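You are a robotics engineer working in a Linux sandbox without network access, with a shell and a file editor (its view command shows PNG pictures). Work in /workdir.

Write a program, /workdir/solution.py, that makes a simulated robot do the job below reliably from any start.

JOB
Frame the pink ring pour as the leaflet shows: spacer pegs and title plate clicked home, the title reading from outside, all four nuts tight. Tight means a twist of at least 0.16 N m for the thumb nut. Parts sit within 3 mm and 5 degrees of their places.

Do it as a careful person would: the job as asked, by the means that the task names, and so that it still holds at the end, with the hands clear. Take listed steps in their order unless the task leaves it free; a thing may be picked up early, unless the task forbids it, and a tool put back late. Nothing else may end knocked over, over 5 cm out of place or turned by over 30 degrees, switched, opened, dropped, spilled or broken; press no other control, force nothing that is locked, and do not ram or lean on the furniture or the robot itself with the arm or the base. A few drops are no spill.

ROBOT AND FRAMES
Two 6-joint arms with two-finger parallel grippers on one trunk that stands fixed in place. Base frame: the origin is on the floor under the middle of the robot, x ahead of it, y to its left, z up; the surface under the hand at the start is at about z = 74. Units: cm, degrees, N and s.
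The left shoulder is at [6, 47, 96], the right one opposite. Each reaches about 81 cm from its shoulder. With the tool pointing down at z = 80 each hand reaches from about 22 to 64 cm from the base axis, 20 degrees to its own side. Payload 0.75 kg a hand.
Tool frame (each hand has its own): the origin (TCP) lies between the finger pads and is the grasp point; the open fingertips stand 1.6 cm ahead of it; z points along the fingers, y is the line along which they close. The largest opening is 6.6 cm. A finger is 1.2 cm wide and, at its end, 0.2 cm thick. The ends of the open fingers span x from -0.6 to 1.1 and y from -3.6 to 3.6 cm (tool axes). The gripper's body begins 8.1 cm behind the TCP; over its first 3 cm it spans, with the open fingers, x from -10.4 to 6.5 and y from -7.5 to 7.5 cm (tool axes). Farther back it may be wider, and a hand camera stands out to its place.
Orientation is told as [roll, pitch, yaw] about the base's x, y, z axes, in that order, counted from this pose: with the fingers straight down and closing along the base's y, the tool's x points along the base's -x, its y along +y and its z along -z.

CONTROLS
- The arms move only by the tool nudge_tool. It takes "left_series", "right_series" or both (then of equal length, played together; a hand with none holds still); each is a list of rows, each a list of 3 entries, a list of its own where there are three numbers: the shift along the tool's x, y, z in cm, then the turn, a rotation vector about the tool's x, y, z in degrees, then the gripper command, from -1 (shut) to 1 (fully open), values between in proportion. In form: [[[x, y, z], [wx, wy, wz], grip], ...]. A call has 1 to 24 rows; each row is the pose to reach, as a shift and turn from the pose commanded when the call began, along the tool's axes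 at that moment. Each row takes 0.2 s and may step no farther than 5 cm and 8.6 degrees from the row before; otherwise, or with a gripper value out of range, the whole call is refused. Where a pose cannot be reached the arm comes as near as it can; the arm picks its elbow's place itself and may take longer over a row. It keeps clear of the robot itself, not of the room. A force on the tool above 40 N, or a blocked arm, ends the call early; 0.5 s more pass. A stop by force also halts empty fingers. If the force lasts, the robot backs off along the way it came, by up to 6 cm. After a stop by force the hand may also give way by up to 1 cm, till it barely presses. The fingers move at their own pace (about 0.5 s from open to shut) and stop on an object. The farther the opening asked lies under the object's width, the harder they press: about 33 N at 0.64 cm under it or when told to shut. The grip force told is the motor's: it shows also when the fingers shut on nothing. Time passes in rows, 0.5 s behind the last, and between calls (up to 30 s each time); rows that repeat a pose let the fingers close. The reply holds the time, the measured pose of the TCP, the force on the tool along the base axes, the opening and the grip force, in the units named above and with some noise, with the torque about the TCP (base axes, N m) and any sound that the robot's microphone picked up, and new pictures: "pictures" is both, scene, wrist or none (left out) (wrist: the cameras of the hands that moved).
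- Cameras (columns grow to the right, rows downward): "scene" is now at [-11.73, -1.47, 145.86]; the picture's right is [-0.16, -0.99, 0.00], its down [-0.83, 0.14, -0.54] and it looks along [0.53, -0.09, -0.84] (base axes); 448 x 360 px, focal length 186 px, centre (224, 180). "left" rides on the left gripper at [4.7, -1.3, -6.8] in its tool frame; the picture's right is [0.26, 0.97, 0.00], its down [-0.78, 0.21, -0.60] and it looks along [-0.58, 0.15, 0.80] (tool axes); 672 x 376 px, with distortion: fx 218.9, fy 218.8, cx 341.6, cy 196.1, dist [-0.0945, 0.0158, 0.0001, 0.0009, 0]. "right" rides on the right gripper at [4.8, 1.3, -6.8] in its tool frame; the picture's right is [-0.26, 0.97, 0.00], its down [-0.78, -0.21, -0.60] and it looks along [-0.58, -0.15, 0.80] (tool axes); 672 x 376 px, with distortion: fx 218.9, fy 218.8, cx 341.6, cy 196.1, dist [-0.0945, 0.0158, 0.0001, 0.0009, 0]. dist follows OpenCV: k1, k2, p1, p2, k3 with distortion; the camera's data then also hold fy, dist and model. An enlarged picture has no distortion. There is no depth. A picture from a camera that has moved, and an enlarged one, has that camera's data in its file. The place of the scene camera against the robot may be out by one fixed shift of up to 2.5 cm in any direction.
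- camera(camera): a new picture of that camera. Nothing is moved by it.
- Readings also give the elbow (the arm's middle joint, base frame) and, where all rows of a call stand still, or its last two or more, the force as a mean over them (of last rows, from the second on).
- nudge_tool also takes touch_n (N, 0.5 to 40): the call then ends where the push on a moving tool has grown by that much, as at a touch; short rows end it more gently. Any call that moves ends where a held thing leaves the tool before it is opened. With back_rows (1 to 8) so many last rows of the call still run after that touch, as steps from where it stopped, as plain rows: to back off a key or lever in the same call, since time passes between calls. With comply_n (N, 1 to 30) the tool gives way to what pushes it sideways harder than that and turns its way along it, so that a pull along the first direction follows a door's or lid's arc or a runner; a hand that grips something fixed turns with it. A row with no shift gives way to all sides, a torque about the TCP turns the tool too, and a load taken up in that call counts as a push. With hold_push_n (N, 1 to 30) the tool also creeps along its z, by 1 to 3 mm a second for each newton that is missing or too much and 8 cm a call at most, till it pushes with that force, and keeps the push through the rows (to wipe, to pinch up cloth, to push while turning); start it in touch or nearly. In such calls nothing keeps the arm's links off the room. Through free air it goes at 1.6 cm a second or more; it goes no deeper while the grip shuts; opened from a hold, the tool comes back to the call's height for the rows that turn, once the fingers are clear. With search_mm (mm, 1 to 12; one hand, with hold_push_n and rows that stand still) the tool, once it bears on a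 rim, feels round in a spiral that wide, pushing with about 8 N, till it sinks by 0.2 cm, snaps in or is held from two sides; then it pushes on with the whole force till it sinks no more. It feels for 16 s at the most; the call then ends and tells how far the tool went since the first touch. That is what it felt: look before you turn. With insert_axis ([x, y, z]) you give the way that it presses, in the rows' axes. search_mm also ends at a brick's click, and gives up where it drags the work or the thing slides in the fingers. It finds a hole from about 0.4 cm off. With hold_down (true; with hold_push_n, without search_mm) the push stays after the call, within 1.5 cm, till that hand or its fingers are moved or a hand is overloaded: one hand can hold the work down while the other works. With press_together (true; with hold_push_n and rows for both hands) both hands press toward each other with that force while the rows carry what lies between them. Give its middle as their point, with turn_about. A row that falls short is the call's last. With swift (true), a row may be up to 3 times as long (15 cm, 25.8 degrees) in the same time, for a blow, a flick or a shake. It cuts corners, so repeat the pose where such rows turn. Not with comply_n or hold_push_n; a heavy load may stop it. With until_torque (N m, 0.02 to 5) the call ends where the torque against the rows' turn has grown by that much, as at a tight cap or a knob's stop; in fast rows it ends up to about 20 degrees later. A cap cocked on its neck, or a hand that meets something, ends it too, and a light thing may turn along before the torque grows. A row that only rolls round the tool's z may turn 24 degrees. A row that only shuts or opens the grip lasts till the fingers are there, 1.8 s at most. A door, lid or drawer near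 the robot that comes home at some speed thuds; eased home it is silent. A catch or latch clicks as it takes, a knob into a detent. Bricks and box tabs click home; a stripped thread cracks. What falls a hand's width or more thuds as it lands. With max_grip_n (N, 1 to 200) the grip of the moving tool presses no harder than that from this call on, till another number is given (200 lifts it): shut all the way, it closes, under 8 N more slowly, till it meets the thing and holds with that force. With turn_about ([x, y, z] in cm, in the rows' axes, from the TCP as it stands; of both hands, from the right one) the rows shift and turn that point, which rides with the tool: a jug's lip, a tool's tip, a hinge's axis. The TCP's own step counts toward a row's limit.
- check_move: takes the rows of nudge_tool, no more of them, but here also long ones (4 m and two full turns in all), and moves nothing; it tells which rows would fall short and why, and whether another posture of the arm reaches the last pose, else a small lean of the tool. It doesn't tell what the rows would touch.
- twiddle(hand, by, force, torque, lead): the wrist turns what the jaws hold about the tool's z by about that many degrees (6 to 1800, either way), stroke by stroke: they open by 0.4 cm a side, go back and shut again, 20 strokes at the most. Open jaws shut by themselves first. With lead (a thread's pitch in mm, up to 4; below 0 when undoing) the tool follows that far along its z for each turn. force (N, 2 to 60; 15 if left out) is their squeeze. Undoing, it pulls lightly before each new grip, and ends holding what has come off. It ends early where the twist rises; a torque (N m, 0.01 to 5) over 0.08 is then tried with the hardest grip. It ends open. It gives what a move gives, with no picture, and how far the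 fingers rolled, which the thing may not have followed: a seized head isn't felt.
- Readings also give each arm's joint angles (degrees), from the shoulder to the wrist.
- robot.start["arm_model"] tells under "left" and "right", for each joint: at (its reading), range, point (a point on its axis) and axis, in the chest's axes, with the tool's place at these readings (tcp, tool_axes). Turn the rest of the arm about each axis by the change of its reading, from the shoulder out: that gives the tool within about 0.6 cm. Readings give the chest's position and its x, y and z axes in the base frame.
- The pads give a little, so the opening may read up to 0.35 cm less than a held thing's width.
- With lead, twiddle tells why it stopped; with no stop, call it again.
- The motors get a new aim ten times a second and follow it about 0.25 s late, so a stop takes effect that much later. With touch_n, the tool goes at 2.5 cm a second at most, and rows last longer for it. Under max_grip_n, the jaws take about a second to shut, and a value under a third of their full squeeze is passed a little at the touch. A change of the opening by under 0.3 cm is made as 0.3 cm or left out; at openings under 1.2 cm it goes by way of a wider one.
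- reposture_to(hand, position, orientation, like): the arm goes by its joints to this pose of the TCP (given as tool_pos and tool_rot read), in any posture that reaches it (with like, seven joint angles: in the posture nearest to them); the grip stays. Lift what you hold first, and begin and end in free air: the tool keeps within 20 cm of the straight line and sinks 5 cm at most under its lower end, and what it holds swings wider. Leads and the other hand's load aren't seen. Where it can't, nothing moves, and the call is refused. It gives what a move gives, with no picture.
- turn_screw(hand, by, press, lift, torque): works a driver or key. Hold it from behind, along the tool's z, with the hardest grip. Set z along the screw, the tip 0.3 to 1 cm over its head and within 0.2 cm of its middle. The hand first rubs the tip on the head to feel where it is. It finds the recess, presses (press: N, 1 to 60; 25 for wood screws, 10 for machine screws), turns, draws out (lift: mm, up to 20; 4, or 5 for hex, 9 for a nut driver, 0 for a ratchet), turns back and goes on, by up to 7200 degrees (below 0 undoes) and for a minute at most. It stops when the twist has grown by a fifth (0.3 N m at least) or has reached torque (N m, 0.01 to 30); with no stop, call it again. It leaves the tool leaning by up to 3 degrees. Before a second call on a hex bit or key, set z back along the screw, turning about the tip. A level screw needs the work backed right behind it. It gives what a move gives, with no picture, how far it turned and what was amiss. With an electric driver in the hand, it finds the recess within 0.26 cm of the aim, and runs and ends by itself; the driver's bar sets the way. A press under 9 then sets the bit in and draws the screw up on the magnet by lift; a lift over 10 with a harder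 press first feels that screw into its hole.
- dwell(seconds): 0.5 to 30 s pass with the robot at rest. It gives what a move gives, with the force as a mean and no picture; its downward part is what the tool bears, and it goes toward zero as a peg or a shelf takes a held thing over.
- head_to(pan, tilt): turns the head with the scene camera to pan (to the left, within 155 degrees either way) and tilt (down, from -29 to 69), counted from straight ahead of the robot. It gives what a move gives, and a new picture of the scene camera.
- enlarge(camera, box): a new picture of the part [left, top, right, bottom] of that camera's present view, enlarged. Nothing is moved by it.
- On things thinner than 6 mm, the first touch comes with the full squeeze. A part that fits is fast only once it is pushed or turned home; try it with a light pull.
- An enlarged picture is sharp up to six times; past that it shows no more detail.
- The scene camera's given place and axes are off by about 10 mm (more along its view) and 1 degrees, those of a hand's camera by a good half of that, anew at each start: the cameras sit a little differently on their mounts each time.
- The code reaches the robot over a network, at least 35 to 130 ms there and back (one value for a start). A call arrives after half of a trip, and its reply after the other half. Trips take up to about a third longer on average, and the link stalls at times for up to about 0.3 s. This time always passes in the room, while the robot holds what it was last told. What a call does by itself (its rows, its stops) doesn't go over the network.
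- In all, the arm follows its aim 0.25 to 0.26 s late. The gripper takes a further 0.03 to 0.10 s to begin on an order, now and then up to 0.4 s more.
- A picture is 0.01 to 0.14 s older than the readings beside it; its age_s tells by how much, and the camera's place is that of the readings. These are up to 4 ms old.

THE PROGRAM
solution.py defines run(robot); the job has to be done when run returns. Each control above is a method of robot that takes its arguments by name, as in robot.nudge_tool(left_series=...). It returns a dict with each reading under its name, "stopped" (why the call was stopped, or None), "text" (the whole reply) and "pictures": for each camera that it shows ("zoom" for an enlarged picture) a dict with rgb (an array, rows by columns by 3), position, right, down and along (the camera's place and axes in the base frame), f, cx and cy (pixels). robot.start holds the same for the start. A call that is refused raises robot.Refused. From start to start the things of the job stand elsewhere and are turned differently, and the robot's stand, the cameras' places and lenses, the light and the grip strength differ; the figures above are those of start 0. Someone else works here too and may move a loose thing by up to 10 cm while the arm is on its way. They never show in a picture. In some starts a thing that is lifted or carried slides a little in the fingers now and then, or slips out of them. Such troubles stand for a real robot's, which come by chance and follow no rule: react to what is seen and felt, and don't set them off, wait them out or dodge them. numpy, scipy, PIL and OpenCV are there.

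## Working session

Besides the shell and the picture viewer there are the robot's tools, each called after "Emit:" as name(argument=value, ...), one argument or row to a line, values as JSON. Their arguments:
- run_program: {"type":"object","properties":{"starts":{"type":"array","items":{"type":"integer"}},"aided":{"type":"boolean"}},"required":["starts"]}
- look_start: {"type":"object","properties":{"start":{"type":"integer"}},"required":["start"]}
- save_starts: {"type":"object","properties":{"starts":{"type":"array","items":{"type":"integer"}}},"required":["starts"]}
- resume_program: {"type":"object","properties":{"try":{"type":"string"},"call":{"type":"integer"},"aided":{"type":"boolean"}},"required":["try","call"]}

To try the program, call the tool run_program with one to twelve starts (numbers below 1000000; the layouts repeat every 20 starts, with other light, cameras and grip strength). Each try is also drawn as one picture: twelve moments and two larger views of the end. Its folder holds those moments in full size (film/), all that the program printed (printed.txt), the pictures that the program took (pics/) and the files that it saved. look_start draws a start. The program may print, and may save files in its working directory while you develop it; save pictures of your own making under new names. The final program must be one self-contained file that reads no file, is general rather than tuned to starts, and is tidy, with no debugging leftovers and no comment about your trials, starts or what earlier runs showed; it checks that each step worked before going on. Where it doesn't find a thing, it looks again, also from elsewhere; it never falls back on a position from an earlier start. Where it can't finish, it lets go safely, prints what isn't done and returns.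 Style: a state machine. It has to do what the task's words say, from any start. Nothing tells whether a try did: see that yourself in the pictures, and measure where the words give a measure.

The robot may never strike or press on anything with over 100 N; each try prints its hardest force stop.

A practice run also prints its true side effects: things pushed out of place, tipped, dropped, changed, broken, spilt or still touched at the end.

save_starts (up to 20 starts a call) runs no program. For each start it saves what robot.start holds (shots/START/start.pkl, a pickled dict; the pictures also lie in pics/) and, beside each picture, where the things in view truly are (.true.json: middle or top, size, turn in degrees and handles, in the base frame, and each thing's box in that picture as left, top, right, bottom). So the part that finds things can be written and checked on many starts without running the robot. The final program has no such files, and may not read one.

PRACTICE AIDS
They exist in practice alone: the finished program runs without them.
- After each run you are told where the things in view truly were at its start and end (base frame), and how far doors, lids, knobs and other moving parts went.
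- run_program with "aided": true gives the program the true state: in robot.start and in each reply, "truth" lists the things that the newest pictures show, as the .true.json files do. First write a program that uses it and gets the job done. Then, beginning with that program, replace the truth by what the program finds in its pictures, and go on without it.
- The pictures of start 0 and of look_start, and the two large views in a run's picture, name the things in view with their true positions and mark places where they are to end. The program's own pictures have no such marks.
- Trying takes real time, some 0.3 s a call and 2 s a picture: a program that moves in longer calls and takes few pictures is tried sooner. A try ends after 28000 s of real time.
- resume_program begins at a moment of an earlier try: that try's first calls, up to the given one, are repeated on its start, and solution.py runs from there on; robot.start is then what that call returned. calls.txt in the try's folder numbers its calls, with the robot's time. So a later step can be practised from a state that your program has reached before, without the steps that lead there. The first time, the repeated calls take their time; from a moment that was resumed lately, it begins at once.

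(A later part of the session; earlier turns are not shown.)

View /workdir/v/a.png

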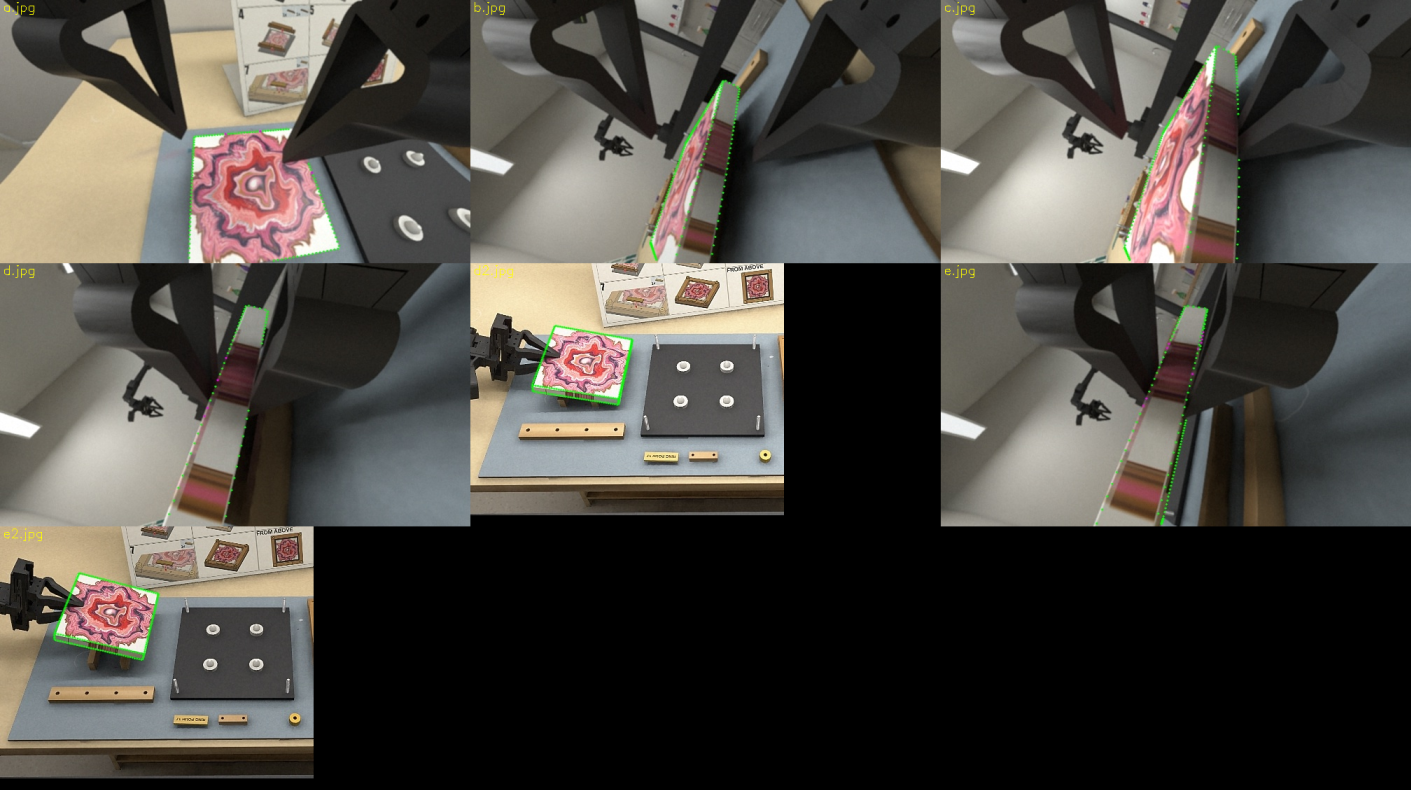

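```bash
cd /workdir; ls; wc -l src/*.py; cat mk.sh; cat src/a_geometry.py src/b_vision.py
```

```text
__pycache__
an1.py
an2.py
an3.py
base0.py
cal.pkl
kin0.py
lib.py
lib0.py
mk.sh
mont.py
pics
runs
sh.py
shots
solution.py
src
start0
t1.py
t10.py
t11.py
t2.py
t3.py
t4.py
t5.py
t6.py
t7.py
t8.py
t9.py
tab.py
tab2.py
v
vis0.py
x1.py
  108 src/a_geometry.py
  295 src/b_vision.py
  274 src/c_arm.py
   98 src/d_shapes.py
  117 src/dev.py
  106 src/e_survey.py
  127 src/f_finding.py
   93 src/g_bench.py
  123 src/h_hands.py
   20 src/j_job.py
 1361 total
#!/bin/bash
# mk.sh [experiment.py] : build solution.py (dev) and lib.py
cd /workdir
cat src/[a-z]_*.py src/dev.py > lib.py
if [ -n "$1" ]; then (echo "import sys; sys.path.insert(0,'/workdir')"; echo "from lib import *"; cat $1; echo "def run(robot): harness(robot, main)") > solution.py; fi
python3 -c "import lib"
"""Frame the pink ring pour as the leaflet shows.

Lengths are in cm and angles in degrees. Poses are 4 x 4 matrices in the base frame.
"""
import re

import cv2
import numpy as np
from scipy.optimize import least_squares
from scipy.spatial import ConvexHull
from scipy.spatial.transform import Rotation


class Setback(Exception):
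    """A step did not work out. The state machine lets go, looks again and retries."""


# ---------------------------------------------------------------------------- geometry

UP = np.array([0.0, 0.0, 1.0])
TOOL_DOWN = np.diag([-1.0, 1.0, -1.0])


def pose(R=None, p=(0, 0, 0)):
    T = np.eye(4)
    T[:3, 3] = p
    if R is not None:
        T[:3, :3] = R
    return T


def shift(x=0.0, y=0.0, z=0.0):
    return pose(None, (x, y, z))


def inverse(T):
    return pose(T[:3, :3].T, -T[:3, :3].T @ T[:3, 3])


def apply(T, points):
    return np.asarray(points, float) @ T[:3, :3].T + T[:3, 3]


def unit(v):
    return v / np.maximum(np.linalg.norm(v, axis=-1, keepdims=True), 1e-9)


def turn(vector):
    return Rotation.from_rotvec(np.array(vector, float), degrees=True).as_matrix()


def turn_of(T):
    return Rotation.from_matrix(T[:3, :3]).as_rotvec(degrees=True)


def twist(x):
    """The pose made of a shift x[:3] and a rotation vector x[3:]."""
    return pose(turn(x[3:]), x[:3])


def twist_of(T):
    return np.r_[T[:3, 3], turn_of(T)]


def rot_y(angle):
    c, s = np.cos(np.radians(angle)), np.sin(np.radians(angle))
    return np.array([[c, 0, s], [0, 1, 0], [-s, 0, c]])


def rot_z(angle):
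    c, s = np.cos(np.radians(angle)), np.sin(np.radians(angle))
    return np.array([[c, -s, 0], [s, c, 0], [0, 0, 1]])


def heading(v):
    return np.degrees(np.arctan2(v[1], v[0]))


def yaw_of(T):
    return heading(T[:3, 0])


def tilt_of(T):
    return np.degrees(np.arccos(np.clip(T[2, 2], -1, 1)))


def wrap(angle, period=360):
    return (angle + period / 2) % period - period / 2


def flat(x, y, z, yaw=0.0):
    return pose(rot_z(yaw), (x, y, z))


def lean(azimuth, angle):
    """The rotation that swings a downward direction by `angle` toward `azimuth`."""
    return turn(rot_z(azimuth) @ [0, -angle, 0])


def distance(A, B):
    """How far apart two poses are, seen from above."""
    return float(np.hypot(*(A[:2, 3] - B[:2, 3])))


def between(A, B, share):
    return pose(A[:3, :3] @ turn(share * turn_of(inverse(A) @ B)), A[:3, 3] + share * (B[:3, 3] - A[:3, 3]))


# ---------------------------------------------------------------------------- pictures and outline fitting

DARK, LIGHT, WARM, BLUISH = (-0.6, -0.6, -0.6), (0.6, 0.6, 0.6), (0.7, 0, -0.7), (0, 0, 1)


class Picture:
    """A picture with its lens model, the camera's pose, and the solids that hide part of the view."""

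    def __init__(self, data):
        self.rgb = data["rgb"]
        self.smooth = cv2.GaussianBlur(self.rgb.astype(np.float32), (0, 0), 0.7)
        self.focal = np.array([data["f"], data.get("fy", data["f"])])
        self.centre = np.array([data["cx"], data["cy"]]) - 0.5
        self.lens = data.get("dist", np.zeros(5))
        U, _, V = np.linalg.svd(np.stack([data["right"], data["down"], data["along"]], 1))
        self.told = pose(U @ V, data["position"])
        self.camera = self.told
        self.blockers = []

    def _distort(self, x):
        k1, k2, p1, p2 = self.lens[:4]
        a, b = x[..., :1], x[..., 1:]
        r2 = np.minimum(a * a + b * b, 4.5)
        skew = np.concatenate([2 * p1 * a * b + p2 * (r2 + 2 * a * a), p1 * (r2 + 2 * b * b) + 2 * p2 * a * b], -1)
        return (x * (1 + k1 * r2 + k2 * r2 * r2) + skew) * self.focal + self.centre

    def pixels(self, points):
        local = apply(inverse(self.camera), points)
        return self._distort(local[..., :2] / np.maximum(local[..., 2:], 0.1))

    def rays(self, pixels):
        pixels = np.asarray(pixels, float)
        x = (pixels - self.centre) / self.focal
        for _ in range(12):
            x = x + (pixels - self._distort(x)) / self.focal
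        return unit(np.concatenate([x, np.ones_like(x[..., :1])], -1)) @ self.camera[:3, :3].T

    def on_level(self, pixels, z):
        """Where the rays through these pixels meet the height z."""
        rays, eye = self.rays(pixels), self.camera[:3, 3]
        return eye + rays * (z - eye[2]) / rays[..., 2:]

    def shows(self, points, margin=3):
        local, pixels = apply(inverse(self.camera), points), self.pixels(points)
        ahead = (local[..., 2] > 1) & (np.hypot(local[..., 0], local[..., 1]) < 2.1 * local[..., 2])
        size = np.array(self.rgb.shape[1::-1])
        return ahead & ((pixels > margin) & (pixels < size - 1 - margin)).all(-1)

    def unblocked(self, points, others=(), margin=0.08):
        free = self.shows(points)
        for solids, T in list(self.blockers) + list(others):
            local, eye = apply(inverse(T), points), apply(inverse(T), self.camera[:3, 3])
            for solid in solids:
                free &= ~solid.hides(local, eye, margin)
        return free

    def sample(self, pixels, image=None):
        grid = pixels.astype(np.float32).reshape(-1, pixels.shape[-2], 2)
        image = self.smooth if image is None else image
        values = cv2.remap(image, grid[..., 0], grid[..., 1], cv2.INTER_LINEAR, borderMode=cv2.BORDER_REPLICATE)
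        return values.reshape(*pixels.shape[:-1], -1)

    def colours(self, points):
        return self.sample(self.pixels(points))


def outside(excess):
    """The signed distance to a solid, from how far a point lies beyond each pair of its faces."""
    return np.linalg.norm(np.maximum(excess, 0), axis=-1) + np.minimum(excess.max(-1), 0)


def least_gap(points, solids, limit=3.0):
    """For each set of points (last but one axis), its distance to the nearest of some posed shapes."""
    least = np.full(points.shape[:-2], limit)
    cloud = points.reshape(-1, 3)
    middle = (cloud.min(0) + cloud.max(0)) / 2
    radius = np.linalg.norm(cloud - middle, axis=1).max()
    for shape, T in solids:
        close = [solid for solid in shape if solid.gap(apply(inverse(T), middle)) < radius + limit]
        local = apply(inverse(T), points) if close else None
        for solid in close:
            least = np.minimum(least, solid.gap(local).min(-1))
    return least


class Box:
    """A block. `edges` gives rows of point, direction and whether the point is on the silhouette."""

    def __init__(self, low, high, tone=None, step=0.5, creases=True):
        self.low, self.high = np.array(low, float), np.array(high, float)
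        self.middle, self.tone, self.step, self.creases = (self.low + self.high) / 2, tone, step, creases

    def edges(self, eye):
        rows = [np.zeros((0, 7))]
        faces = [((lo, e < lo), (hi, e > hi)) for lo, hi, e in zip(self.low, self.high, eye)]
        for a in range(3):
            b, c = (a + 1) % 3, (a + 2) % 3
            length = self.high[a] - self.low[a]
            n = max(2, int(length / self.step + 0.3))
            for at_b, seen_b in faces[b]:
                for at_c, seen_c in faces[c]:
                    if seen_b != seen_c or (seen_b and self.creases):
                        row = np.zeros((n, 7))
                        row[:, a] = self.low[a] + (np.arange(n) + 0.5) / n * length
                        row[:, [b, c, 3 + a, 6]] = at_b, at_c, 1, seen_b != seen_c
                        rows.append(row)
        return np.concatenate(rows)

    def hides(self, points, eye, margin=-0.02):
        way = eye - points
        way = np.where(abs(way) < 1e-9, 1e-9, way)
        a, b = (self.low - margin - points) / way, (self.high + margin - points) / way
        return np.maximum(np.minimum(a, b).max(1), 0) < np.minimum(np.maximum(a, b).min(1), 1)

    def gap(self, points):
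        return outside(abs(points - self.middle) - (self.high - self.low) / 2)

    def placed(self, T):
        """This block, shifted and turned by quarter turns."""
        corners = apply(T, [self.low, self.high])
        return Box(corners.min(0), corners.max(0), self.tone, self.step, self.creases)


class Cone:
    """An upright cylinder or blunt cone; with equal heights, a circle drawn on a face."""

    def __init__(self, xy, heights, radii, tone=None, count=24, rims=(True, True), step=0.25):
        self.foot = np.array([*xy, 0.0])
        self.heights, self.radii = np.broadcast_to(heights, 2), np.broadcast_to(radii, 2)
        self.middle, self.tone, self.rims, self.step = self.foot + UP * self.heights.mean(), tone, rims, step
        self.length = self.heights[1] - self.heights[0]
        self.slope = (self.radii[1] - self.radii[0]) / self.length if self.length else 0.0
        angles = (np.arange(count) + 0.5) * 2 * np.pi / count
        self.spokes = np.stack([np.cos(angles), np.sin(angles), 0 * angles], 1)

    def edges(self, eye):
        eye, solid = eye - self.foot, self.length > 0
        radius_at_eye = self.radii[0] + self.slope * (eye[2] - self.heights[0])
        front = (self.spokes @ eye > radius_at_eye) & solid
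        caps = (eye[2] < self.heights[0], eye[2] > self.heights[1])
        rows = [np.zeros((0, 7))]
        for end in (0, 1)[0 if solid else 1:]:
            if self.rims[end]:
                rim = self.foot + self.spokes * self.radii[end] + UP * self.heights[end]
                rows.append(np.column_stack([rim, np.cross(UP, self.spokes), front != caps[end]])[front | caps[end]])
        away = np.hypot(eye[0], eye[1])
        if solid and self.step and away > abs(radius_at_eye):
            n = max(2, int(self.length / self.step + 0.3))
            for sign in (-1, 1):
                angle = np.arctan2(eye[1], eye[0]) + sign * np.arccos(radius_at_eye / away)
                a, b = self.foot + np.outer(self.radii, [np.cos(angle), np.sin(angle), 0]) + np.outer(self.heights, UP)
                line = a + (np.arange(n)[:, None] + 0.5) / n * (b - a)
                rows.append(np.column_stack([line, np.tile(unit(b - a), (n, 1)), np.ones(n)]))
        return np.concatenate(rows)

    def hides(self, points, eye, margin=-0.025):
        hit = np.zeros(len(points), bool)
        if self.length <= 0:
            return hit
        way, points = eye - points, points - self.foot
        rise = np.where(abs(way[:, 2]) < 1e-9, 1e-9, way[:, 2])
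        a, b = (self.heights[0] - margin - points[:, 2]) / rise, (self.heights[1] + margin - points[:, 2]) / rise
        first, last = np.maximum(np.minimum(a, b), 0), np.minimum(np.maximum(a, b), 1)
        radius, growth = self.radii[0] + margin + self.slope * (points[:, 2] - self.heights[0]), self.slope * rise
        square = (way[:, :2] ** 2).sum(1) - growth ** 2
        nearest = (radius * growth - (points[:, :2] * way[:, :2]).sum(1)) / np.where(abs(square) < 1e-9, 1e-9, square)
        for t in (first, last, np.clip(nearest, first, last)):
            hit |= np.linalg.norm(points[:, :2] + t[:, None] * way[:, :2], axis=1) < radius + growth * t
        return hit & (first < last)

    def gap(self, points):
        x, y, z = np.moveaxis(points - self.middle, -1, 0)
        radius = self.radii.mean() + self.slope * np.clip(z, -self.length / 2, self.length / 2)
        return outside(np.stack([np.hypot(x, y) - radius, abs(z) - self.length / 2], -1))

    def placed(self, T):
        return Cone(apply(T, self.foot)[:2], self.heights + T[2, 3], self.radii, self.tone, len(self.spokes),
                    self.rims, self.step)


class Hull:
    """A convex solid that only hides other things."""

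    def __init__(self, corners):
        self.planes = np.unique(ConvexHull(corners).equations.round(6), axis=0)

    def hides(self, points, eye, margin=0.0):
        outside = points @ self.planes[:, :3].T + self.planes[:, 3] - margin
        rate = (eye - points) @ self.planes[:, :3].T
        rate = np.where(abs(rate) < 1e-9, 1e-9, rate)
        t = -outside / rate
        return np.maximum(np.where(rate < 0, t, -9).max(1), 0) < np.minimum(np.where(rate > 0, t, 9).min(1), 1)


class Outline:
    """The visible edge points of a shape in one picture, with their inward normals in pixels."""

    def __init__(self, picture, shape, T, others=()):
        eye = apply(inverse(T), picture.camera[:3, 3])
        rows = [solid.edges(eye) for solid in shape]
        owner = np.concatenate([np.full(len(r), i) for i, r in enumerate(rows)])
        rows = np.concatenate(rows)
        self.kept = picture.unblocked(apply(T, rows[:, :3]), others)
        for i, solid in enumerate(shape):
            self.kept &= ~solid.hides(rows[:, :3], eye) | (owner == i)
        rows, self.owner = rows[self.kept], owner[self.kept]
        self.picture, self.points = picture, rows[:, :3]
        self.pixels = picture.pixels(apply(T, self.points))
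        self.along = unit(picture.pixels(apply(T, self.points + 0.01 * rows[:, 3:6])) - self.pixels)
        normals = self.along[:, ::-1] * [-1, 1]
        middles = np.array([solid.middle for solid in shape])[self.owner]
        inward = picture.pixels(apply(T, self.points + 0.01 * unit(middles - self.points))) - self.pixels
        self.normals = normals * np.where((normals * inward).sum(1) < 0, -1, 1)[:, None]
        self.tones = np.array([solid.tone or (0, 0, 0) for solid in shape])[self.owner] * rows[:, 6:]

    def strength(self, steps):
        """How strong colour steps are, with little credit for those that go against a solid's tone."""
        return np.linalg.norm(steps, axis=-1) * np.where((steps * self.tones[:, None]).sum(-1) < 0, 0.1, 1)

    def seek(self, reach):
        """Find, within `reach` pixels of each point, the edge that it belongs to."""
        offsets = np.arange(-reach - 2, reach + 2.1, 0.5)
        line = self.pixels[:, None] + offsets[None, :, None] * self.normals[:, None]
        values = sum(self.picture.sample(line + k * self.along[:, None]) for k in (-0.7, 0, 0.7)) / 3
        offsets, step = offsets[2:-2], self.strength(values[:, 3:-1] - values[:, 1:-3])
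        inner = step[:, 1:-1]
        peaks = (inner >= step[:, :-2]) & (inner > step[:, 2:])
        score = peaks * np.sqrt(np.minimum(inner, 30)) * np.exp(-0.5 * (offsets[1:-1] / (0.7 * reach)) ** 2)
        best, each = score.argmax(1) + 1, np.arange(len(score))
        a, b, c = step[each, best - 1], step[each, best], step[each, best + 1]
        found = offsets[best] + np.clip(0.25 * (a - c) / np.minimum(a - 2 * b + c, -1e-6), -0.3, 0.3)
        self.found = self.pixels + found[:, None] * self.normals
        self.weights = np.where(score.max(1) > 0, np.clip((b - 2) / 5, 0, 1), 0)

    def misses(self, T):
        return ((self.picture.pixels(apply(T, self.points)) - self.found) * self.normals).sum(1)


class Fit:
    """The pose of a shape that best matches the edges in some pictures.

    `freedom` tells how far the pose may stray from the guess: three shifts and three turns in its own axes.
    `quality` is the share of the visible outline that lies on an edge.
    """

    def __init__(self, pictures, shape, guess, freedom, reaches=(8, 5, 3, 2, 2), others=()):
        stiffness, x = np.diag(1 / np.array(freedom, float) ** 2), np.zeros(6)
        self.pose, self.quality, self.count, self.outlines = guess, 0.0, 0, []
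        for reach in reaches:
            outlines = [Outline(picture, shape, guess @ twist(x), others) for picture in pictures]
            outlines = [outline for outline in outlines if len(outline.points)]
            if sum(len(outline.points) for outline in outlines) < 8:
                return
            for outline in outlines:
                outline.seek(reach)
            trust = np.concatenate([outline.weights for outline in outlines])

            def misses(change):
                T = guess @ twist(change)
                return np.concatenate([outline.misses(T) for outline in outlines])

            miss = misses(x)
            slopes = np.stack([(misses(x + 1e-3 * axis) - miss) / 1e-3 for axis in np.eye(6)], 1)
            for _ in range(5):
                weights = trust / (1 + (miss / (0.3 * reach)) ** 2) ** 2
                normal = slopes.T @ (slopes * weights[:, None]) + stiffness
                step = -np.linalg.solve(normal, slopes.T @ (weights * miss) + stiffness @ x)
                x, miss = x + step, miss + slopes @ step
        self.pose, self.outlines, self.spread = guess @ twist(x), outlines, np.linalg.inv(normal)
        self.matched = (abs(miss) < 1.2) & (trust > 0.3)
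        self.owner = np.concatenate([outline.owner for outline in outlines])
        self.quality, self.count = self.matched.mean(), len(miss)


def slide_to_edges(picture, shape, guess, reach, others=(), keep_level=True):
    """Shift a guess by up to `reach` pixels to where its outline covers the strongest edges."""
    outline = Outline(picture, shape, guess, others)
    if len(outline.points) < 8:
        return guess
    image = cv2.GaussianBlur(picture.smooth, (0, 0), 1.5)
    steps = np.arange(-reach, reach + 1, 2.0)
    offsets = np.stack(np.meshgrid(steps, steps), -1).reshape(-1, 2)
    places = outline.pixels[:, None] + offsets[None]
    slopes = sum(picture.sample(places, cv2.Sobel(image, -1, 1 - k, k) / 8) * outline.normals[:, None, k:k + 1]
                 for k in (0, 1))
    offset = offsets[np.minimum(outline.strength(slopes), 6).mean(0).argmax()]
    middle = apply(guess, outline.points.mean(0))
    goal = picture.pixels(middle) + offset
    if keep_level:
        return shift(*(picture.on_level(goal, middle[2]) - middle)) @ guess
    eye = picture.camera[:3, 3]
    swing = turn(np.degrees(np.cross(unit(middle - eye), picture.rays(goal))))
    return pose(swing, eye - swing @ eye) @ guess
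```

```bash
cd /workdir; cat src/c_arm.py
```

```text
# ---------------------------------------------------------------------------- arms

LIMITS = np.array([[-170, 170], [-100, 67], [21, 174], [-170, 170], [-100, 122], [-170, 170]])
FRICTION = np.array([0.18, 0.7, 0.45, 0.1, 0.08, 0.25])
STIFFNESS = np.array([350.0, 370, 350, 90, 100, 90])  # N cm for each degree
UPPER_ARM, FOREARM, HAND = np.array([6.0, 0, 30]), 30.0, 20.0
MOUNTS = {"left": twist([4.755, -1.262, -6.769, -31.163, -23.97, 72.403]),
          "right": twist([4.755, 1.244, -6.756, -25.679, -33.346, 100.768])}
WIDEST = 6.6
TIP = np.array([0.25, 0.0, 1.6])
FINGER = np.array([(x, y, z) for z, xs, ys in ((1.65, (-0.3, 0.85), (0, 0.2)), (-4.0, (-2.5, 2.5), (0.5, 2.5)),
                                                (-5.5, (-2.9, 2.9), (0.65, 2.8)), (-7.3, (-2.1, 2.1), (0.7, 2.8)))
                   for x in xs for y in ys])
SLIDE = Box((-2.1, -7.6, -10.2), (2.1, 7.6, -7.3))


def hand_solids(width):
    return [Hull((FINGER + [0, width / 2, 0]) * [1, side, 1]) for side in (-1, 1)] + [SLIDE]


def hand_points(width):
    """Points on the hand's surface: its fingers, their slide, the camera and the motor."""
    points = []
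    for z in (1.6, 1.1, 0.5, -0.2, -1, -1.8, -2.6, -3.3, -4):
        share = (1.65 - z) / 5.65
        for x in np.linspace(-0.3 - 2.2 * share, 0.85 + 1.65 * share, 3 + int(4 * share)):
            points += [(x, side * (width / 2 + y), z) for side in (-1, 1) for y in (0.5 * share, 0.2 + 2.3 * share)]
    for xs, ys, z in (((-2.1, 0, 2.1), np.linspace(-7.6, 7.6, 13), -7.3), ((4, 5.2, 6.5), np.linspace(-3, 3, 6), -6.5),
                      ((-10.4, -8, -6), (-2, 0, 2), -10.3)):
        points += [(x, y, z) for x in xs for y in ys]
    return np.array(points)


def holding(point, spin=0.0, tilt=0.0):
    """The tool pose that has its fingertips round a point, leaning about the line along which they close."""
    R = rot_z(spin) @ rot_y(-tilt) @ TOOL_DOWN
    return pose(R, point - R @ TIP)


class Arm:
    """One arm, moved in true poses: its joints' zero errors, sag and friction are made up for."""

    def __init__(self, robot, name):
        self.robot, self.name, self.side = robot, name, 1 if name == "right" else -1
        self.shoulder = np.array([6.0, -47.0 * self.side, 96.0])
        self.offsets, self.mount = np.zeros(6), MOUNTS[name]
        self.play, self.trim, self.brace = np.zeros((3, 6))
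        self.grip, self.aim, self.synced, self.heard = 1.0, None, False, []
        self._read(robot.start)
        self.goal = self.tool()

    # kinematics

    def _chain(self, q):
        swing = rot_z(self.side * q[0])
        elbow = self.shoulder + swing @ rot_y(q[1]) @ UPPER_ARM
        forearm = swing @ rot_y(q[1] + q[2])
        roll = forearm @ rot_z(self.side * q[3])
        return elbow, elbow + FOREARM * forearm[:, 2], forearm, roll, roll @ rot_y(q[4]) @ rot_z(self.side * q[5])

    def forward(self, q):
        _, wrist, _, _, R = self._chain(q)
        return pose(R, wrist + HAND * R[:, 2])

    def backward(self, T, flipped=False):
        """The joints for a tool pose. Beyond its reach the arm points at the pose, stretched out."""
        wrist = T[:3, 3] - HAND * T[:3, 2] - self.shoulder
        upper, crook = np.linalg.norm(UPPER_ARM), np.arctan2(UPPER_ARM[0], UPPER_ARM[2])
        bend = np.arccos(np.clip((wrist @ wrist - upper ** 2 - FOREARM ** 2) / (2 * upper * FOREARM), -1, 1))
        lift = (np.arctan2(np.hypot(wrist[0], wrist[1]), wrist[2]) - crook
                - np.arctan2(FOREARM * np.sin(bend), upper + FOREARM * np.cos(bend)))
        lift, elbow = np.degrees([lift, bend + crook])
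        M, f = (rot_z(heading(wrist)) @ rot_y(lift + elbow)).T @ T[:3, :3], -1 if flipped else 1
        return np.array([self.side * heading(wrist), lift, elbow, self.side * heading(f * M[:2, 2]),
                         f * tilt_of(M), self.side * heading([-f * M[2, 0], f * M[2, 1]])])

    def joints_for(self, T):
        return self.backward(T) - self.offsets

    def slack(self, T):
        """How many degrees the joint nearest its limit has left at a true pose; below 0 it is out of reach."""
        true = self.backward(T)
        q = true - self.offsets
        off_body = 8 * (T[0, 3] - 10 * T[0, 2] - 24)
        return min((q - LIMITS[:, 0]).min(), (LIMITS[:, 1] - q).min(), true[2] - LIMITS[2, 0], q[4] - 12, off_body)

    def strain(self, T):
        """How awkward a pose is for this arm."""
        slack = self.slack(T)
        return np.inf if slack < 4 else max(25 - slack, 0) / 10 + (self.backward(T)[5] / 120) ** 2

    def _sag(self, q):
        elbow, wrist, forearm, roll, R = self._chain(q)

        def load(arm, axis):
            return np.cross(arm, -UP) @ axis / 30

        pitch, hand, camera = forearm[:, 1], 10 * R[:, 2], 5 * R[:, 0]
        return np.array([0, 0.54 + load(0.9 * (elbow - self.shoulder), pitch),
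                         0.2 + load(0.45 * (wrist - elbow) + 0.5 * hand, pitch),
                         load(1.4 * hand - 0.3 * camera, self.side * forearm[:, 2]),
                         load(0.4 * hand - 0.5 * camera, roll[:, 1]) - 0.06, load(0.5 * camera, self.side * R[:, 2])])

    # readings

    def _read(self, reply):
        name = self.name
        R = Rotation.from_euler("xyz", reply[name + "_tool_rot"], degrees=True).as_matrix() @ TOOL_DOWN
        self.joints = self.backward(pose(R, reply[name + "_tool_pos"]))
        self.width, self.force = reply[name + "_width"], np.array(reply[name + "_contact_force"])
        self.stopped, self.text = reply.get("stopped"), reply.get("text", "")
        self.heard += re.findall(r"heard: (.*)", self.text)

    def call(self, control, **arguments):
        reply = getattr(self.robot, control)(**arguments)
        self._read(reply)
        return reply

    def tool(self):
        return self.forward(self.joints + self.offsets)

    def place_camera(self, picture):
        """Give a picture of this hand its true camera pose, and the fingers that stand in its view."""
        picture.joints = self.backward(picture.told @ inverse(MOUNTS[self.name]))
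        picture.tool = self.forward(picture.joints + self.offsets)
        picture.camera = picture.tool @ self.mount
        picture.blockers = [(hand_solids(picture.width), picture.tool)]
        return picture

    def _picture(self, data):
        picture = Picture(data)
        picture.width = self.width
        return self.place_camera(picture)

    def look(self):
        return self._picture(self.robot.camera(camera=self.name)["pictures"][self.name])

    def look_closer(self, wide, point, size):
        """An enlarged picture that shows about `size` cm around a point of the present view `wide`."""
        rows, columns = wide.rgb.shape[:2]
        half = np.clip(size / 2 * wide.focal[0] / np.linalg.norm(point - wide.camera[:3, 3]), 32, rows / 2)
        half = np.array([half * 1.3, half])
        centre = np.clip(wide.pixels(point), half, [columns, rows] - half)
        box = [int(v) for v in np.r_[centre - half, centre + half]]
        return self._picture(self.robot.enlarge(camera=self.name, box=box)["pictures"]["zoom"])

    # motion

    def _command(self, q):
        return self.forward(q - self._sag(q) + FRICTION * self.play + self.trim + self.brace)

    def resync(self):
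        """In free air: give the motors an aim whose value is known, at the place where the arm is."""
        self.trim[:], self.brace[:], self.goal = 0, 0, self.tool()
        self.aim = self._command(self.joints)
        angles = Rotation.from_matrix(self.aim[:3, :3] @ TOOL_DOWN).as_euler("xyz", degrees=True)
        self.call("reposture_to", hand=self.name, position=self.aim[:3, 3].tolist(), orientation=angles.tolist(),
                  like=np.insert(self.joints, 2, 0).tolist())
        self.synced = True

    def lose_aim(self):
        """After a call that the robot steered or stopped itself, the aim can only be estimated."""
        self.trim[:], self.play[:], self.brace[:] = 0, 0, 0
        self.goal, self.synced = self.tool(), False
        self.aim = self._command(self.joints)

    def send(self, aims, **options):
        """Play a list of commanded poses. Tells whether they all ran without a stop."""
        steps = []
        for aim in aims:
            last = steps[-1] if steps else self.aim
            change = twist_of(inverse(last) @ aim)
            n = int(max(np.linalg.norm(change[:3]) / 4.8, np.linalg.norm(change[3:]) / 8.3)) + 1
            steps += [between(last, aim, (i + 1) / n) for i in range(n)]
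        for first in range(0, len(steps), 24):
            batch = steps[first:first + 24]
            changes = [twist_of(inverse(self.aim) @ aim) for aim in batch]
            rows = [[change[:3].tolist(), change[3:].tolist(), self.grip] for change in changes]
            self.call("nudge_tool", **{self.name + "_series": rows}, **options)
            self.aim = batch[-1]
            if self.stopped or "out of reach" in self.text:
                self.stopped = self.stopped or "out of reach"
                self.lose_aim()
                return False
        return True

    def follow(self, path, rest=0, **options):
        """Go through a list of true poses, one for each row, and stay at the last for `rest` more rows."""
        aims, before = [], self.joints_for(self.goal)
        for T in path:
            q = self.joints_for(T)
            self.play = np.clip(self.play + (q - before) / 0.15, -1, 1)
            aims.append(self._command(q))
            before = q
        self.goal = path[-1]
        return self.send(aims + aims[-1:] * rest, **options)

    def line(self, goal, step=2.5, swing=6.0):
        change = twist_of(inverse(self.goal) @ goal)
        n = int(max(np.linalg.norm(change[:3]) / step, np.linalg.norm(change[3:]) / swing)) + 1
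        return [between(self.goal, goal, (i + 1) / n) for i in range(n)]

    def move(self, goal, step=2.5, rest=0):
        """Go straight to a true pose through free air."""
        if not self.follow(self.line(goal, step), rest):
            raise Setback(f"the {self.name} arm was stopped: {self.stopped}")

    def _slopes(self, point):
        """How a point of the tool moves, in cm for each degree of each joint."""
        q = self.joints + self.offsets
        here = apply(self.forward(q), point)
        return np.stack([apply(self.forward(q + 0.1 * axis), point) - here for axis in np.eye(6)], 1) / 0.1

    def settle(self, point=TIP, tolerance=0.07, spin_tolerance=1.0, tries=5):
        """Trim the aim until a point of the tool is over its goal. Fine trims use the wrist, which barely sticks."""
        for _ in range(tries):
            error = self.joints_for(self.goal) - self.joints
            miss = apply(self.goal, point) - apply(self.tool(), point)
            spin = turn_of(self.goal @ inverse(self.tool()))[2]
            if np.hypot(*miss[:2]) < tolerance and abs(miss[2]) < 0.25 and abs(spin) < spin_tolerance:
                return
            slopes = self._slopes(point)
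            change = error * (abs(error) > [0.15, 0.3, 0.6, 9, 9, 9])
            change[3:5] = np.linalg.lstsq(slopes[:2, 3:5], (miss - slopes @ change)[:2], rcond=0.2)[0]
            spins = turn_of(self.forward(self.joints + self.offsets + change) @ inverse(self.tool()))[2]
            if abs(spin - spins) > 0.6 * spin_tolerance:
                change[5] = self.side * (spin - spins) / min(self.goal[2, 2], -0.5)
            self.play = np.where(abs(change) > 0.05, np.sign(change), self.play)
            self.trim = np.clip(self.trim + 0.85 * change, -2.5, 2.5)
            if not self.send([self._command(self.joints_for(self.goal))] * 3):
                raise Setback(f"the {self.name} arm was stopped: {self.stopped}")

    def push(self, force, point=TIP, rest=2):
        """Wind the joints up so that a point of the tool pushes with a force (base axes) without tilting the hand."""
        before, after = self.brace, np.degrees(self._slopes(point)).T @ force / STIFFNESS
        aims, rows = [], int(abs(after - before).max() / 0.5) + 1
        for share in np.linspace(0, 1, rows + 1)[1:]:
            self.brace = before + share * (after - before)
            aims.append(self._command(self.joints_for(self.goal)))
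        if not self.send(aims + aims[-1:] * rest):
            raise Setback(f"the {self.name} arm was stopped: {self.stopped}")

    def travel(self, goal, height, rest=0, step=3.5):
        """Rise to `height`, swing round the shoulder to above the goal, and come down to it."""
        start = self.goal
        top = max(height, min(start[2, 3], goal[2, 3]))
        a, b = (shift(z=max(top - T[2, 3], 0)) @ T for T in (start, goal))
        qa, qb = self.backward(a), self.backward(b)
        n = int(max(np.linalg.norm(a[:3, 3] - b[:3, 3]) / step, abs(qa - qb).max() / (2.1 * step))) + 2
        path = self.line(a, 0.8 * step)
        for share in np.linspace(0, 1, n + 1)[1:]:
            T = self.forward(qa + share * (qb - qa))
            T[2, 3] = max(T[2, 3], a[2, 3] + share * (b[2, 3] - a[2, 3]))
            path.append(T)
        n = int(np.linalg.norm(b[:3, 3] - goal[:3, 3]) / (0.7 * step)) + 1
        path += [between(b, goal, (i + 1) / n) for i in range(n)]
        self.trim[:] = 0
        if not self.follow(path, rest):
            raise Setback(f"the {self.name} arm was stopped: {self.stopped}")

    def set_opening(self, width):
        """The fingers go to this opening during the next move."""
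        self.grip = float(np.clip(2 * width / WIDEST - 1, -1, 1))

    def open_to(self, width, **options):
        self.set_opening(width)
        self.send([self.aim] * 2, **options)

    def park(self):
        goal = pose(rot_z(10 * self.side) @ TOOL_DOWN, self.shoulder + [20, 0, 6])
        if distance(self.goal, goal) > 1:
            self.travel(goal, 96, step=4.5)
```

```bash
cd /workdir; cat src/d_shapes.py src/e_survey.py
```

```text
# ---------------------------------------------------------------------------- the kit
# Origins: the frame back's top face, a peg's disc top, a nut's top, the plate's face, a rail's and the picture's foot.

BACK_HEIGHT, STUD_TOP, STUD_AT, GROMMET_AT, RAIL_HEIGHT = 1.1, 3.8, 9.8, 4.25, 2.8
CORNERS = np.array([(-1, -1), (-1, 1), (1, 1), (1, -1)])
SLAB = [Box((-11, -11, -0.88), (11, 11, 0), DARK, 0.4)]
STUDS = ([Cone(corner * STUD_AT, (0, 3.5), 0.285, BLUISH, 8, (False, False)) for corner in CORNERS]
         + [Cone(corner * STUD_AT, STUD_TOP, 0.2, None, 8) for corner in CORNERS])
GROMMETS = ([Cone(corner * GROMMET_AT, 0, 0.76, LIGHT, 16) for corner in CORNERS]
            + [Cone(corner * GROMMET_AT, 0, 0.37, DARK, 12) for corner in CORNERS])
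BACK = SLAB + STUDS + GROMMETS
PEG = [Cone((0, 0), (-0.8, 0), 1.3, LIGHT, 40), Cone((0, 0), (0, 0.3), 0.7, None, 12, (True, False), 0),
       Cone((0, 0), (0.3, 1.1), (0.7, 0.2), None, 14, (False, True), 0.2)]
NUT = [Cone((0, 0), (-1.2, -0.1), 0.99, WARM, 32, (True, False), 0.15), Cone((0, 0), 0, 0.935, None, 32),
       Cone((0, 0), 0, 0.333, DARK, 16)]
PLATE = [Box((-0.79, -2.9, -0.49), (0.79, 2.9, 0), WARM, 0.2)]
PAINTING = [Box((-7.6, -7.6, 0), (7.6, 7.6, 1.8), None, 0.4)]


def rail_shape(low, high):
    """A rail whose half laps lie between these heights."""
    return ([Box((-8.56, -1.2, 0), (8.56, 1.2, RAIL_HEIGHT), WARM, 0.4),
             Box((-11, -1.2, low), (-8.56, 1.2, high), WARM, 0.25), Box((8.56, -1.2, low), (11, 1.2, high), WARM, 0.25)]
            + [Cone((end * STUD_AT, 0), high, 0.44, DARK, 12) for end in (-1, 1)])


LOWER_RAIL, UPPER_RAIL = rail_shape(0, 1.37), rail_shape(1.43, RAIL_HEIGHT)
PLATE_HOLES = [Cone((side * 1.8, 0), RAIL_HEIGHT, 0.3, DARK, 12) for side in (-1, 1)]


# The work board, about the middle of the frame's place on it: its top, the racks for the small parts, the bars
# that carry the picture, the table, and the room that the leaflet behind it takes up.
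BOARD = [Box((-18.5, -38, -0.6), (15, 38, 0), None, 1.0, False)]
RACKS = [Box((-11.5, 14.3, 0), (-8.9, 32.7, 0.9), WARM), Box((-16.2, -2.6, 0), (-14.8, 2.6, 0.7), WARM)]
BARS = [Box((-4.2, y - 0.6, 0), (10, y + 0.6, 2.4), WARM) for y in (20.5, 26.5)]
TABLE = [Box((-20, -90, -5), (60, 90, -0.6))]
LEAFLET = [Box((17 + 0.7 * z, -45, z), (60, 45, z + 3)) for z in range(0, 24, 3)]


class Kind:
    """A sort of part: its looks, how it may lie, and how the fingers may hold it.

    `rest` is the height of its origin when it stands on level ground, `turns` are the turns that leave it
    unchanged, and each hold is a cost, the width between the fingers and a tool pose in the part's axes.
    """

    def __init__(self, name, shape, size, rest, turns, tilts, holds):
        self.name, self.shape, self.size, self.rest, self.holds = name, shape, size, rest, holds
        self.freedom = (1, 1, 1, 15, 15, 0.1 if len(turns) > 2 else 10)
        self.turns = [flat(0, 0, 0, angle) for angle in turns]
        self.tilts = [np.eye(4)] + [twist([0, 0, 0, *tilt]) for tilt in tilts]


def all_round(angle):
    return [rot_z(azimuth) @ [angle, 0, 0] for azimuth in range(0, 360, 60)]


def rail_kind(name, shape):
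    holds = [(abs(tilt) / 10 + (abs(x) / 4.5) ** 2, 2.4, holding((x, 0, 1.4), 0, tilt))
             for x in (-6, -4.5, -2.5, 0, 2.5, 4.5, 6) for tilt in (-25, -12, 0, 12, 25)]
    return Kind(name, shape, 24, 0, (0, 180), [], holds)


ANY_TURN = range(0, 360, 15)
PEGS = Kind("spacer peg", PEG, 5, 1.5, ANY_TURN, all_round(33),
            [((tilt / 16) ** 2, 2.6, holding((0, 0, abs(tilt) / 200 - 0.62), 0, tilt)) for tilt in range(-32, 33, 8)])
NUTS = Kind("thumb nut", NUT, 4, 1.2, ANY_TURN, all_round(25),
            [((tilt / 16) ** 2, 2.0, holding((0, 0, abs(tilt) / 200 - 0.85), 0, tilt)) for tilt in range(-32, 33, 8)])
PLATES = Kind("title plate", PLATE, 8, 1.1, (0,), [(0, roll, 0) for roll in (-55, -30, 30, 55)], [])
DRILLED_RAILS, LOWER_RAILS = rail_kind("drilled rail", LOWER_RAIL), rail_kind("lower rail", LOWER_RAIL)
UPPER_RAILS = rail_kind("upper rail", UPPER_RAIL)
PAINTINGS = Kind("picture", PAINTING, 20, 0, (0,), [], [])


class Thing:
    def __init__(self, kind, T):
        self.kind, self.pose = kind, T

    def solid(self):
        return self.kind.shape, self.pose


class Seat:
    """A place on the frame back for a part of some kind."""

    def __init__(self, kind, x, y, z, yaw=0):
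        self.kind, self.pose = kind, flat(x, y, z, yaw)


PEG_SEATS = [Seat(PEGS, *corner * GROMMET_AT, 0.8) for corner in CORNERS[::-1]]
PAINTING_SEAT = Seat(PAINTINGS, 0, 0, 0.8)
LOWER_SEATS = [Seat(DRILLED_RAILS, -STUD_AT, 0, 0, 90), Seat(LOWER_RAILS, STUD_AT, 0, 0, 90)]
UPPER_SEATS = [Seat(UPPER_RAILS, 0, side * STUD_AT, 0) for side in (-1, 1)]
NUT_SEATS = [Seat(NUTS, *corner * STUD_AT, RAIL_HEIGHT + 1.2) for corner in CORNERS]
PLATE_SEAT = Seat(PLATES, -STUD_AT, 0, RAIL_HEIGHT + 0.5)
SEATS = PEG_SEATS + [PAINTING_SEAT] + LOWER_SEATS + UPPER_SEATS + NUT_SEATS + [PLATE_SEAT]


# ---------------------------------------------------------------------------- finding the way around

TABLE_GUESS = 74.0


class Overview:
    """The head camera. Its true pose is taken from its view of the frame back."""

    def __init__(self, robot):
        self.robot, self.correction, self.wide = robot, np.eye(4), None

    def point(self, pan, tilt):
        self.wide = Picture(self.robot.head_to(pan=pan, tilt=tilt)["pictures"]["scene"])

    def look(self, T, low, high):
        """An enlarged picture of a level patch, given by its corners in the axes of T."""
        self.wide.camera = self.correction @ self.wide.told
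        pixels = self.wide.pixels(apply(T, [(x, y, 0) for x in (low[0], high[0]) for y in (low[1], high[1])]))
        box = np.clip([pixels.min(0), pixels.max(0) + 1], 0, self.wide.rgb.shape[1::-1]).astype(int).ravel()
        picture = Picture(self.robot.enlarge(camera="scene", box=box.tolist())["pictures"]["zoom"])
        picture.camera = self.correction @ picture.told
        return picture

    def find_back(self):
        """Look for a dark square on lighter ground. Gives the picture and the fit, or None."""
        z = TABLE_GUESS + 1.7
        grid = np.stack(np.meshgrid(np.arange(20.0, 80), np.arange(-45.0, 46), [z], indexing="ij"), -1)[:, :, 0]
        light = np.log(self.wide.colours(grid).mean(-1) + 5)
        contrast = (cv2.blur(light, (29, 29)) - cv2.blur(light, (21, 21)))[12:-12, 12:-12]
        middle = grid[12:-12, 12:-12][np.unravel_index(contrast.argmax(), contrast.shape)]
        picture = self.look(flat(*middle), (-18, -18), (20, 18))
        fit = best_back(picture, flat(*middle), 30, (0, -5, 5, -12, 12))
        return (picture, fit) if fit.quality > 0.7 else None


def best_back(picture, guess, reach, yaws):
    """Fit the bare frame back, freely in space, from a few first guesses."""
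    best = None
    for yaw in yaws:
        start = slide_to_edges(picture, BACK, guess @ flat(0, 0, 0, yaw), reach, keep_level=False)
        fit = Fit([picture], BACK, start, (3, 3, 3, 5, 5, 5), (12, 8, 5, 3, 2, 2))
        if best is None or fit.quality > best.quality:
            best = fit
        if best.quality > 0.88:
            break
    return best


class Calibration:
    """Finds the joints' zero errors, the hand cameras' seats and the frame back's pose from pictures of it."""

    VIEWS = 9
    SPREAD = np.array([3.0] * 6 + [0.5] * 3 + [0.6] * 3)
    NOISE = np.diag(np.array([0.06] * 3 + [0.15] * 3) ** 2)

    def __init__(self, arms, back):
        self.arms, self.views = arms, []
        self.first = np.r_[back[:2, 3], TABLE_GUESS + 1.7, yaw_of(back)]
        self.errors, self.back = np.zeros(28), flat(*self.first)

    def viewpoints(self, arm):
        """Reachable poses from which the hand sees the frame back, as unlike each other as they can be."""
        rng, centre, poses = np.random.default_rng(0), self.back[:3, 3], []
        outward = heading(centre - arm.shoulder)
        while len(poses) < 150:
            R = (lean(outward + rng.uniform(-50, 50), rng.choice([0, 0, 15, 30]))
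                 @ rot_z(outward / 2 + rng.uniform(-80, 80)) @ TOOL_DOWN)
            sight = R @ [-0.4, 0, 0.92]
            T = pose(R, centre + [*rng.uniform(-6, 6, 2), 0] + sight / sight[2] * rng.uniform(11, 19))
            if arm.slack(T) > 8:
                poses.append(T)
        joints = np.array([arm.backward(T) for T in poses]) / [8, 15, 25, 20, 20, 50]
        chosen = [int(np.argmax([T[2, 3] - tilt_of(T @ pose(TOOL_DOWN)) for T in poses]))]
        while len(chosen) < self.VIEWS:
            chosen.append(int(np.linalg.norm(joints[:, None] - joints[chosen], axis=2).min(1).argmax()))
        return [poses[i] for i in chosen[:1] + sorted(chosen[1:], key=lambda i: joints[i, 5])]

    def learn(self, arm):
        """Tells how many pictures could be used."""
        used = 0
        for goal in self.viewpoints(arm):
            arm.travel(goal, 0, rest=3)
            picture = arm.look()
            fit = best_back(picture, self.back, 64 if used == 0 else 30, (0, -4, 4, -8, 8))
            if fit.quality > 0.65 and fit.count > 80:
                weight = np.linalg.inv(np.linalg.cholesky(fit.spread + self.NOISE))
                self.views.append((arm, picture.joints, inverse(picture.camera) @ fit.pose, weight))
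                self.solve()
                arm.goal, used = arm.tool(), used + 1
        return used

    def _take(self, errors):
        for arm, own in zip(self.arms, errors[:24].reshape(2, 12)):
            arm.offsets, arm.mount = own[:6].copy(), MOUNTS[arm.name] @ twist(own[6:])
        self.errors, self.back = errors, flat(*(self.first + errors[24:]))

    def _misses(self, errors):
        self._take(errors)
        misses = [weight @ twist_of(inverse(self.back) @ arm.forward(joints + arm.offsets) @ arm.mount @ seen)
                  for arm, joints, seen, weight in self.views]
        return np.concatenate(misses + [errors / np.r_[self.SPREAD, self.SPREAD, 2, 2, 1, 2]])

    def solve(self):
        self._take(least_squares(self._misses, self.errors, loss="soft_l1", f_scale=2.5, max_nfev=12).x)
```

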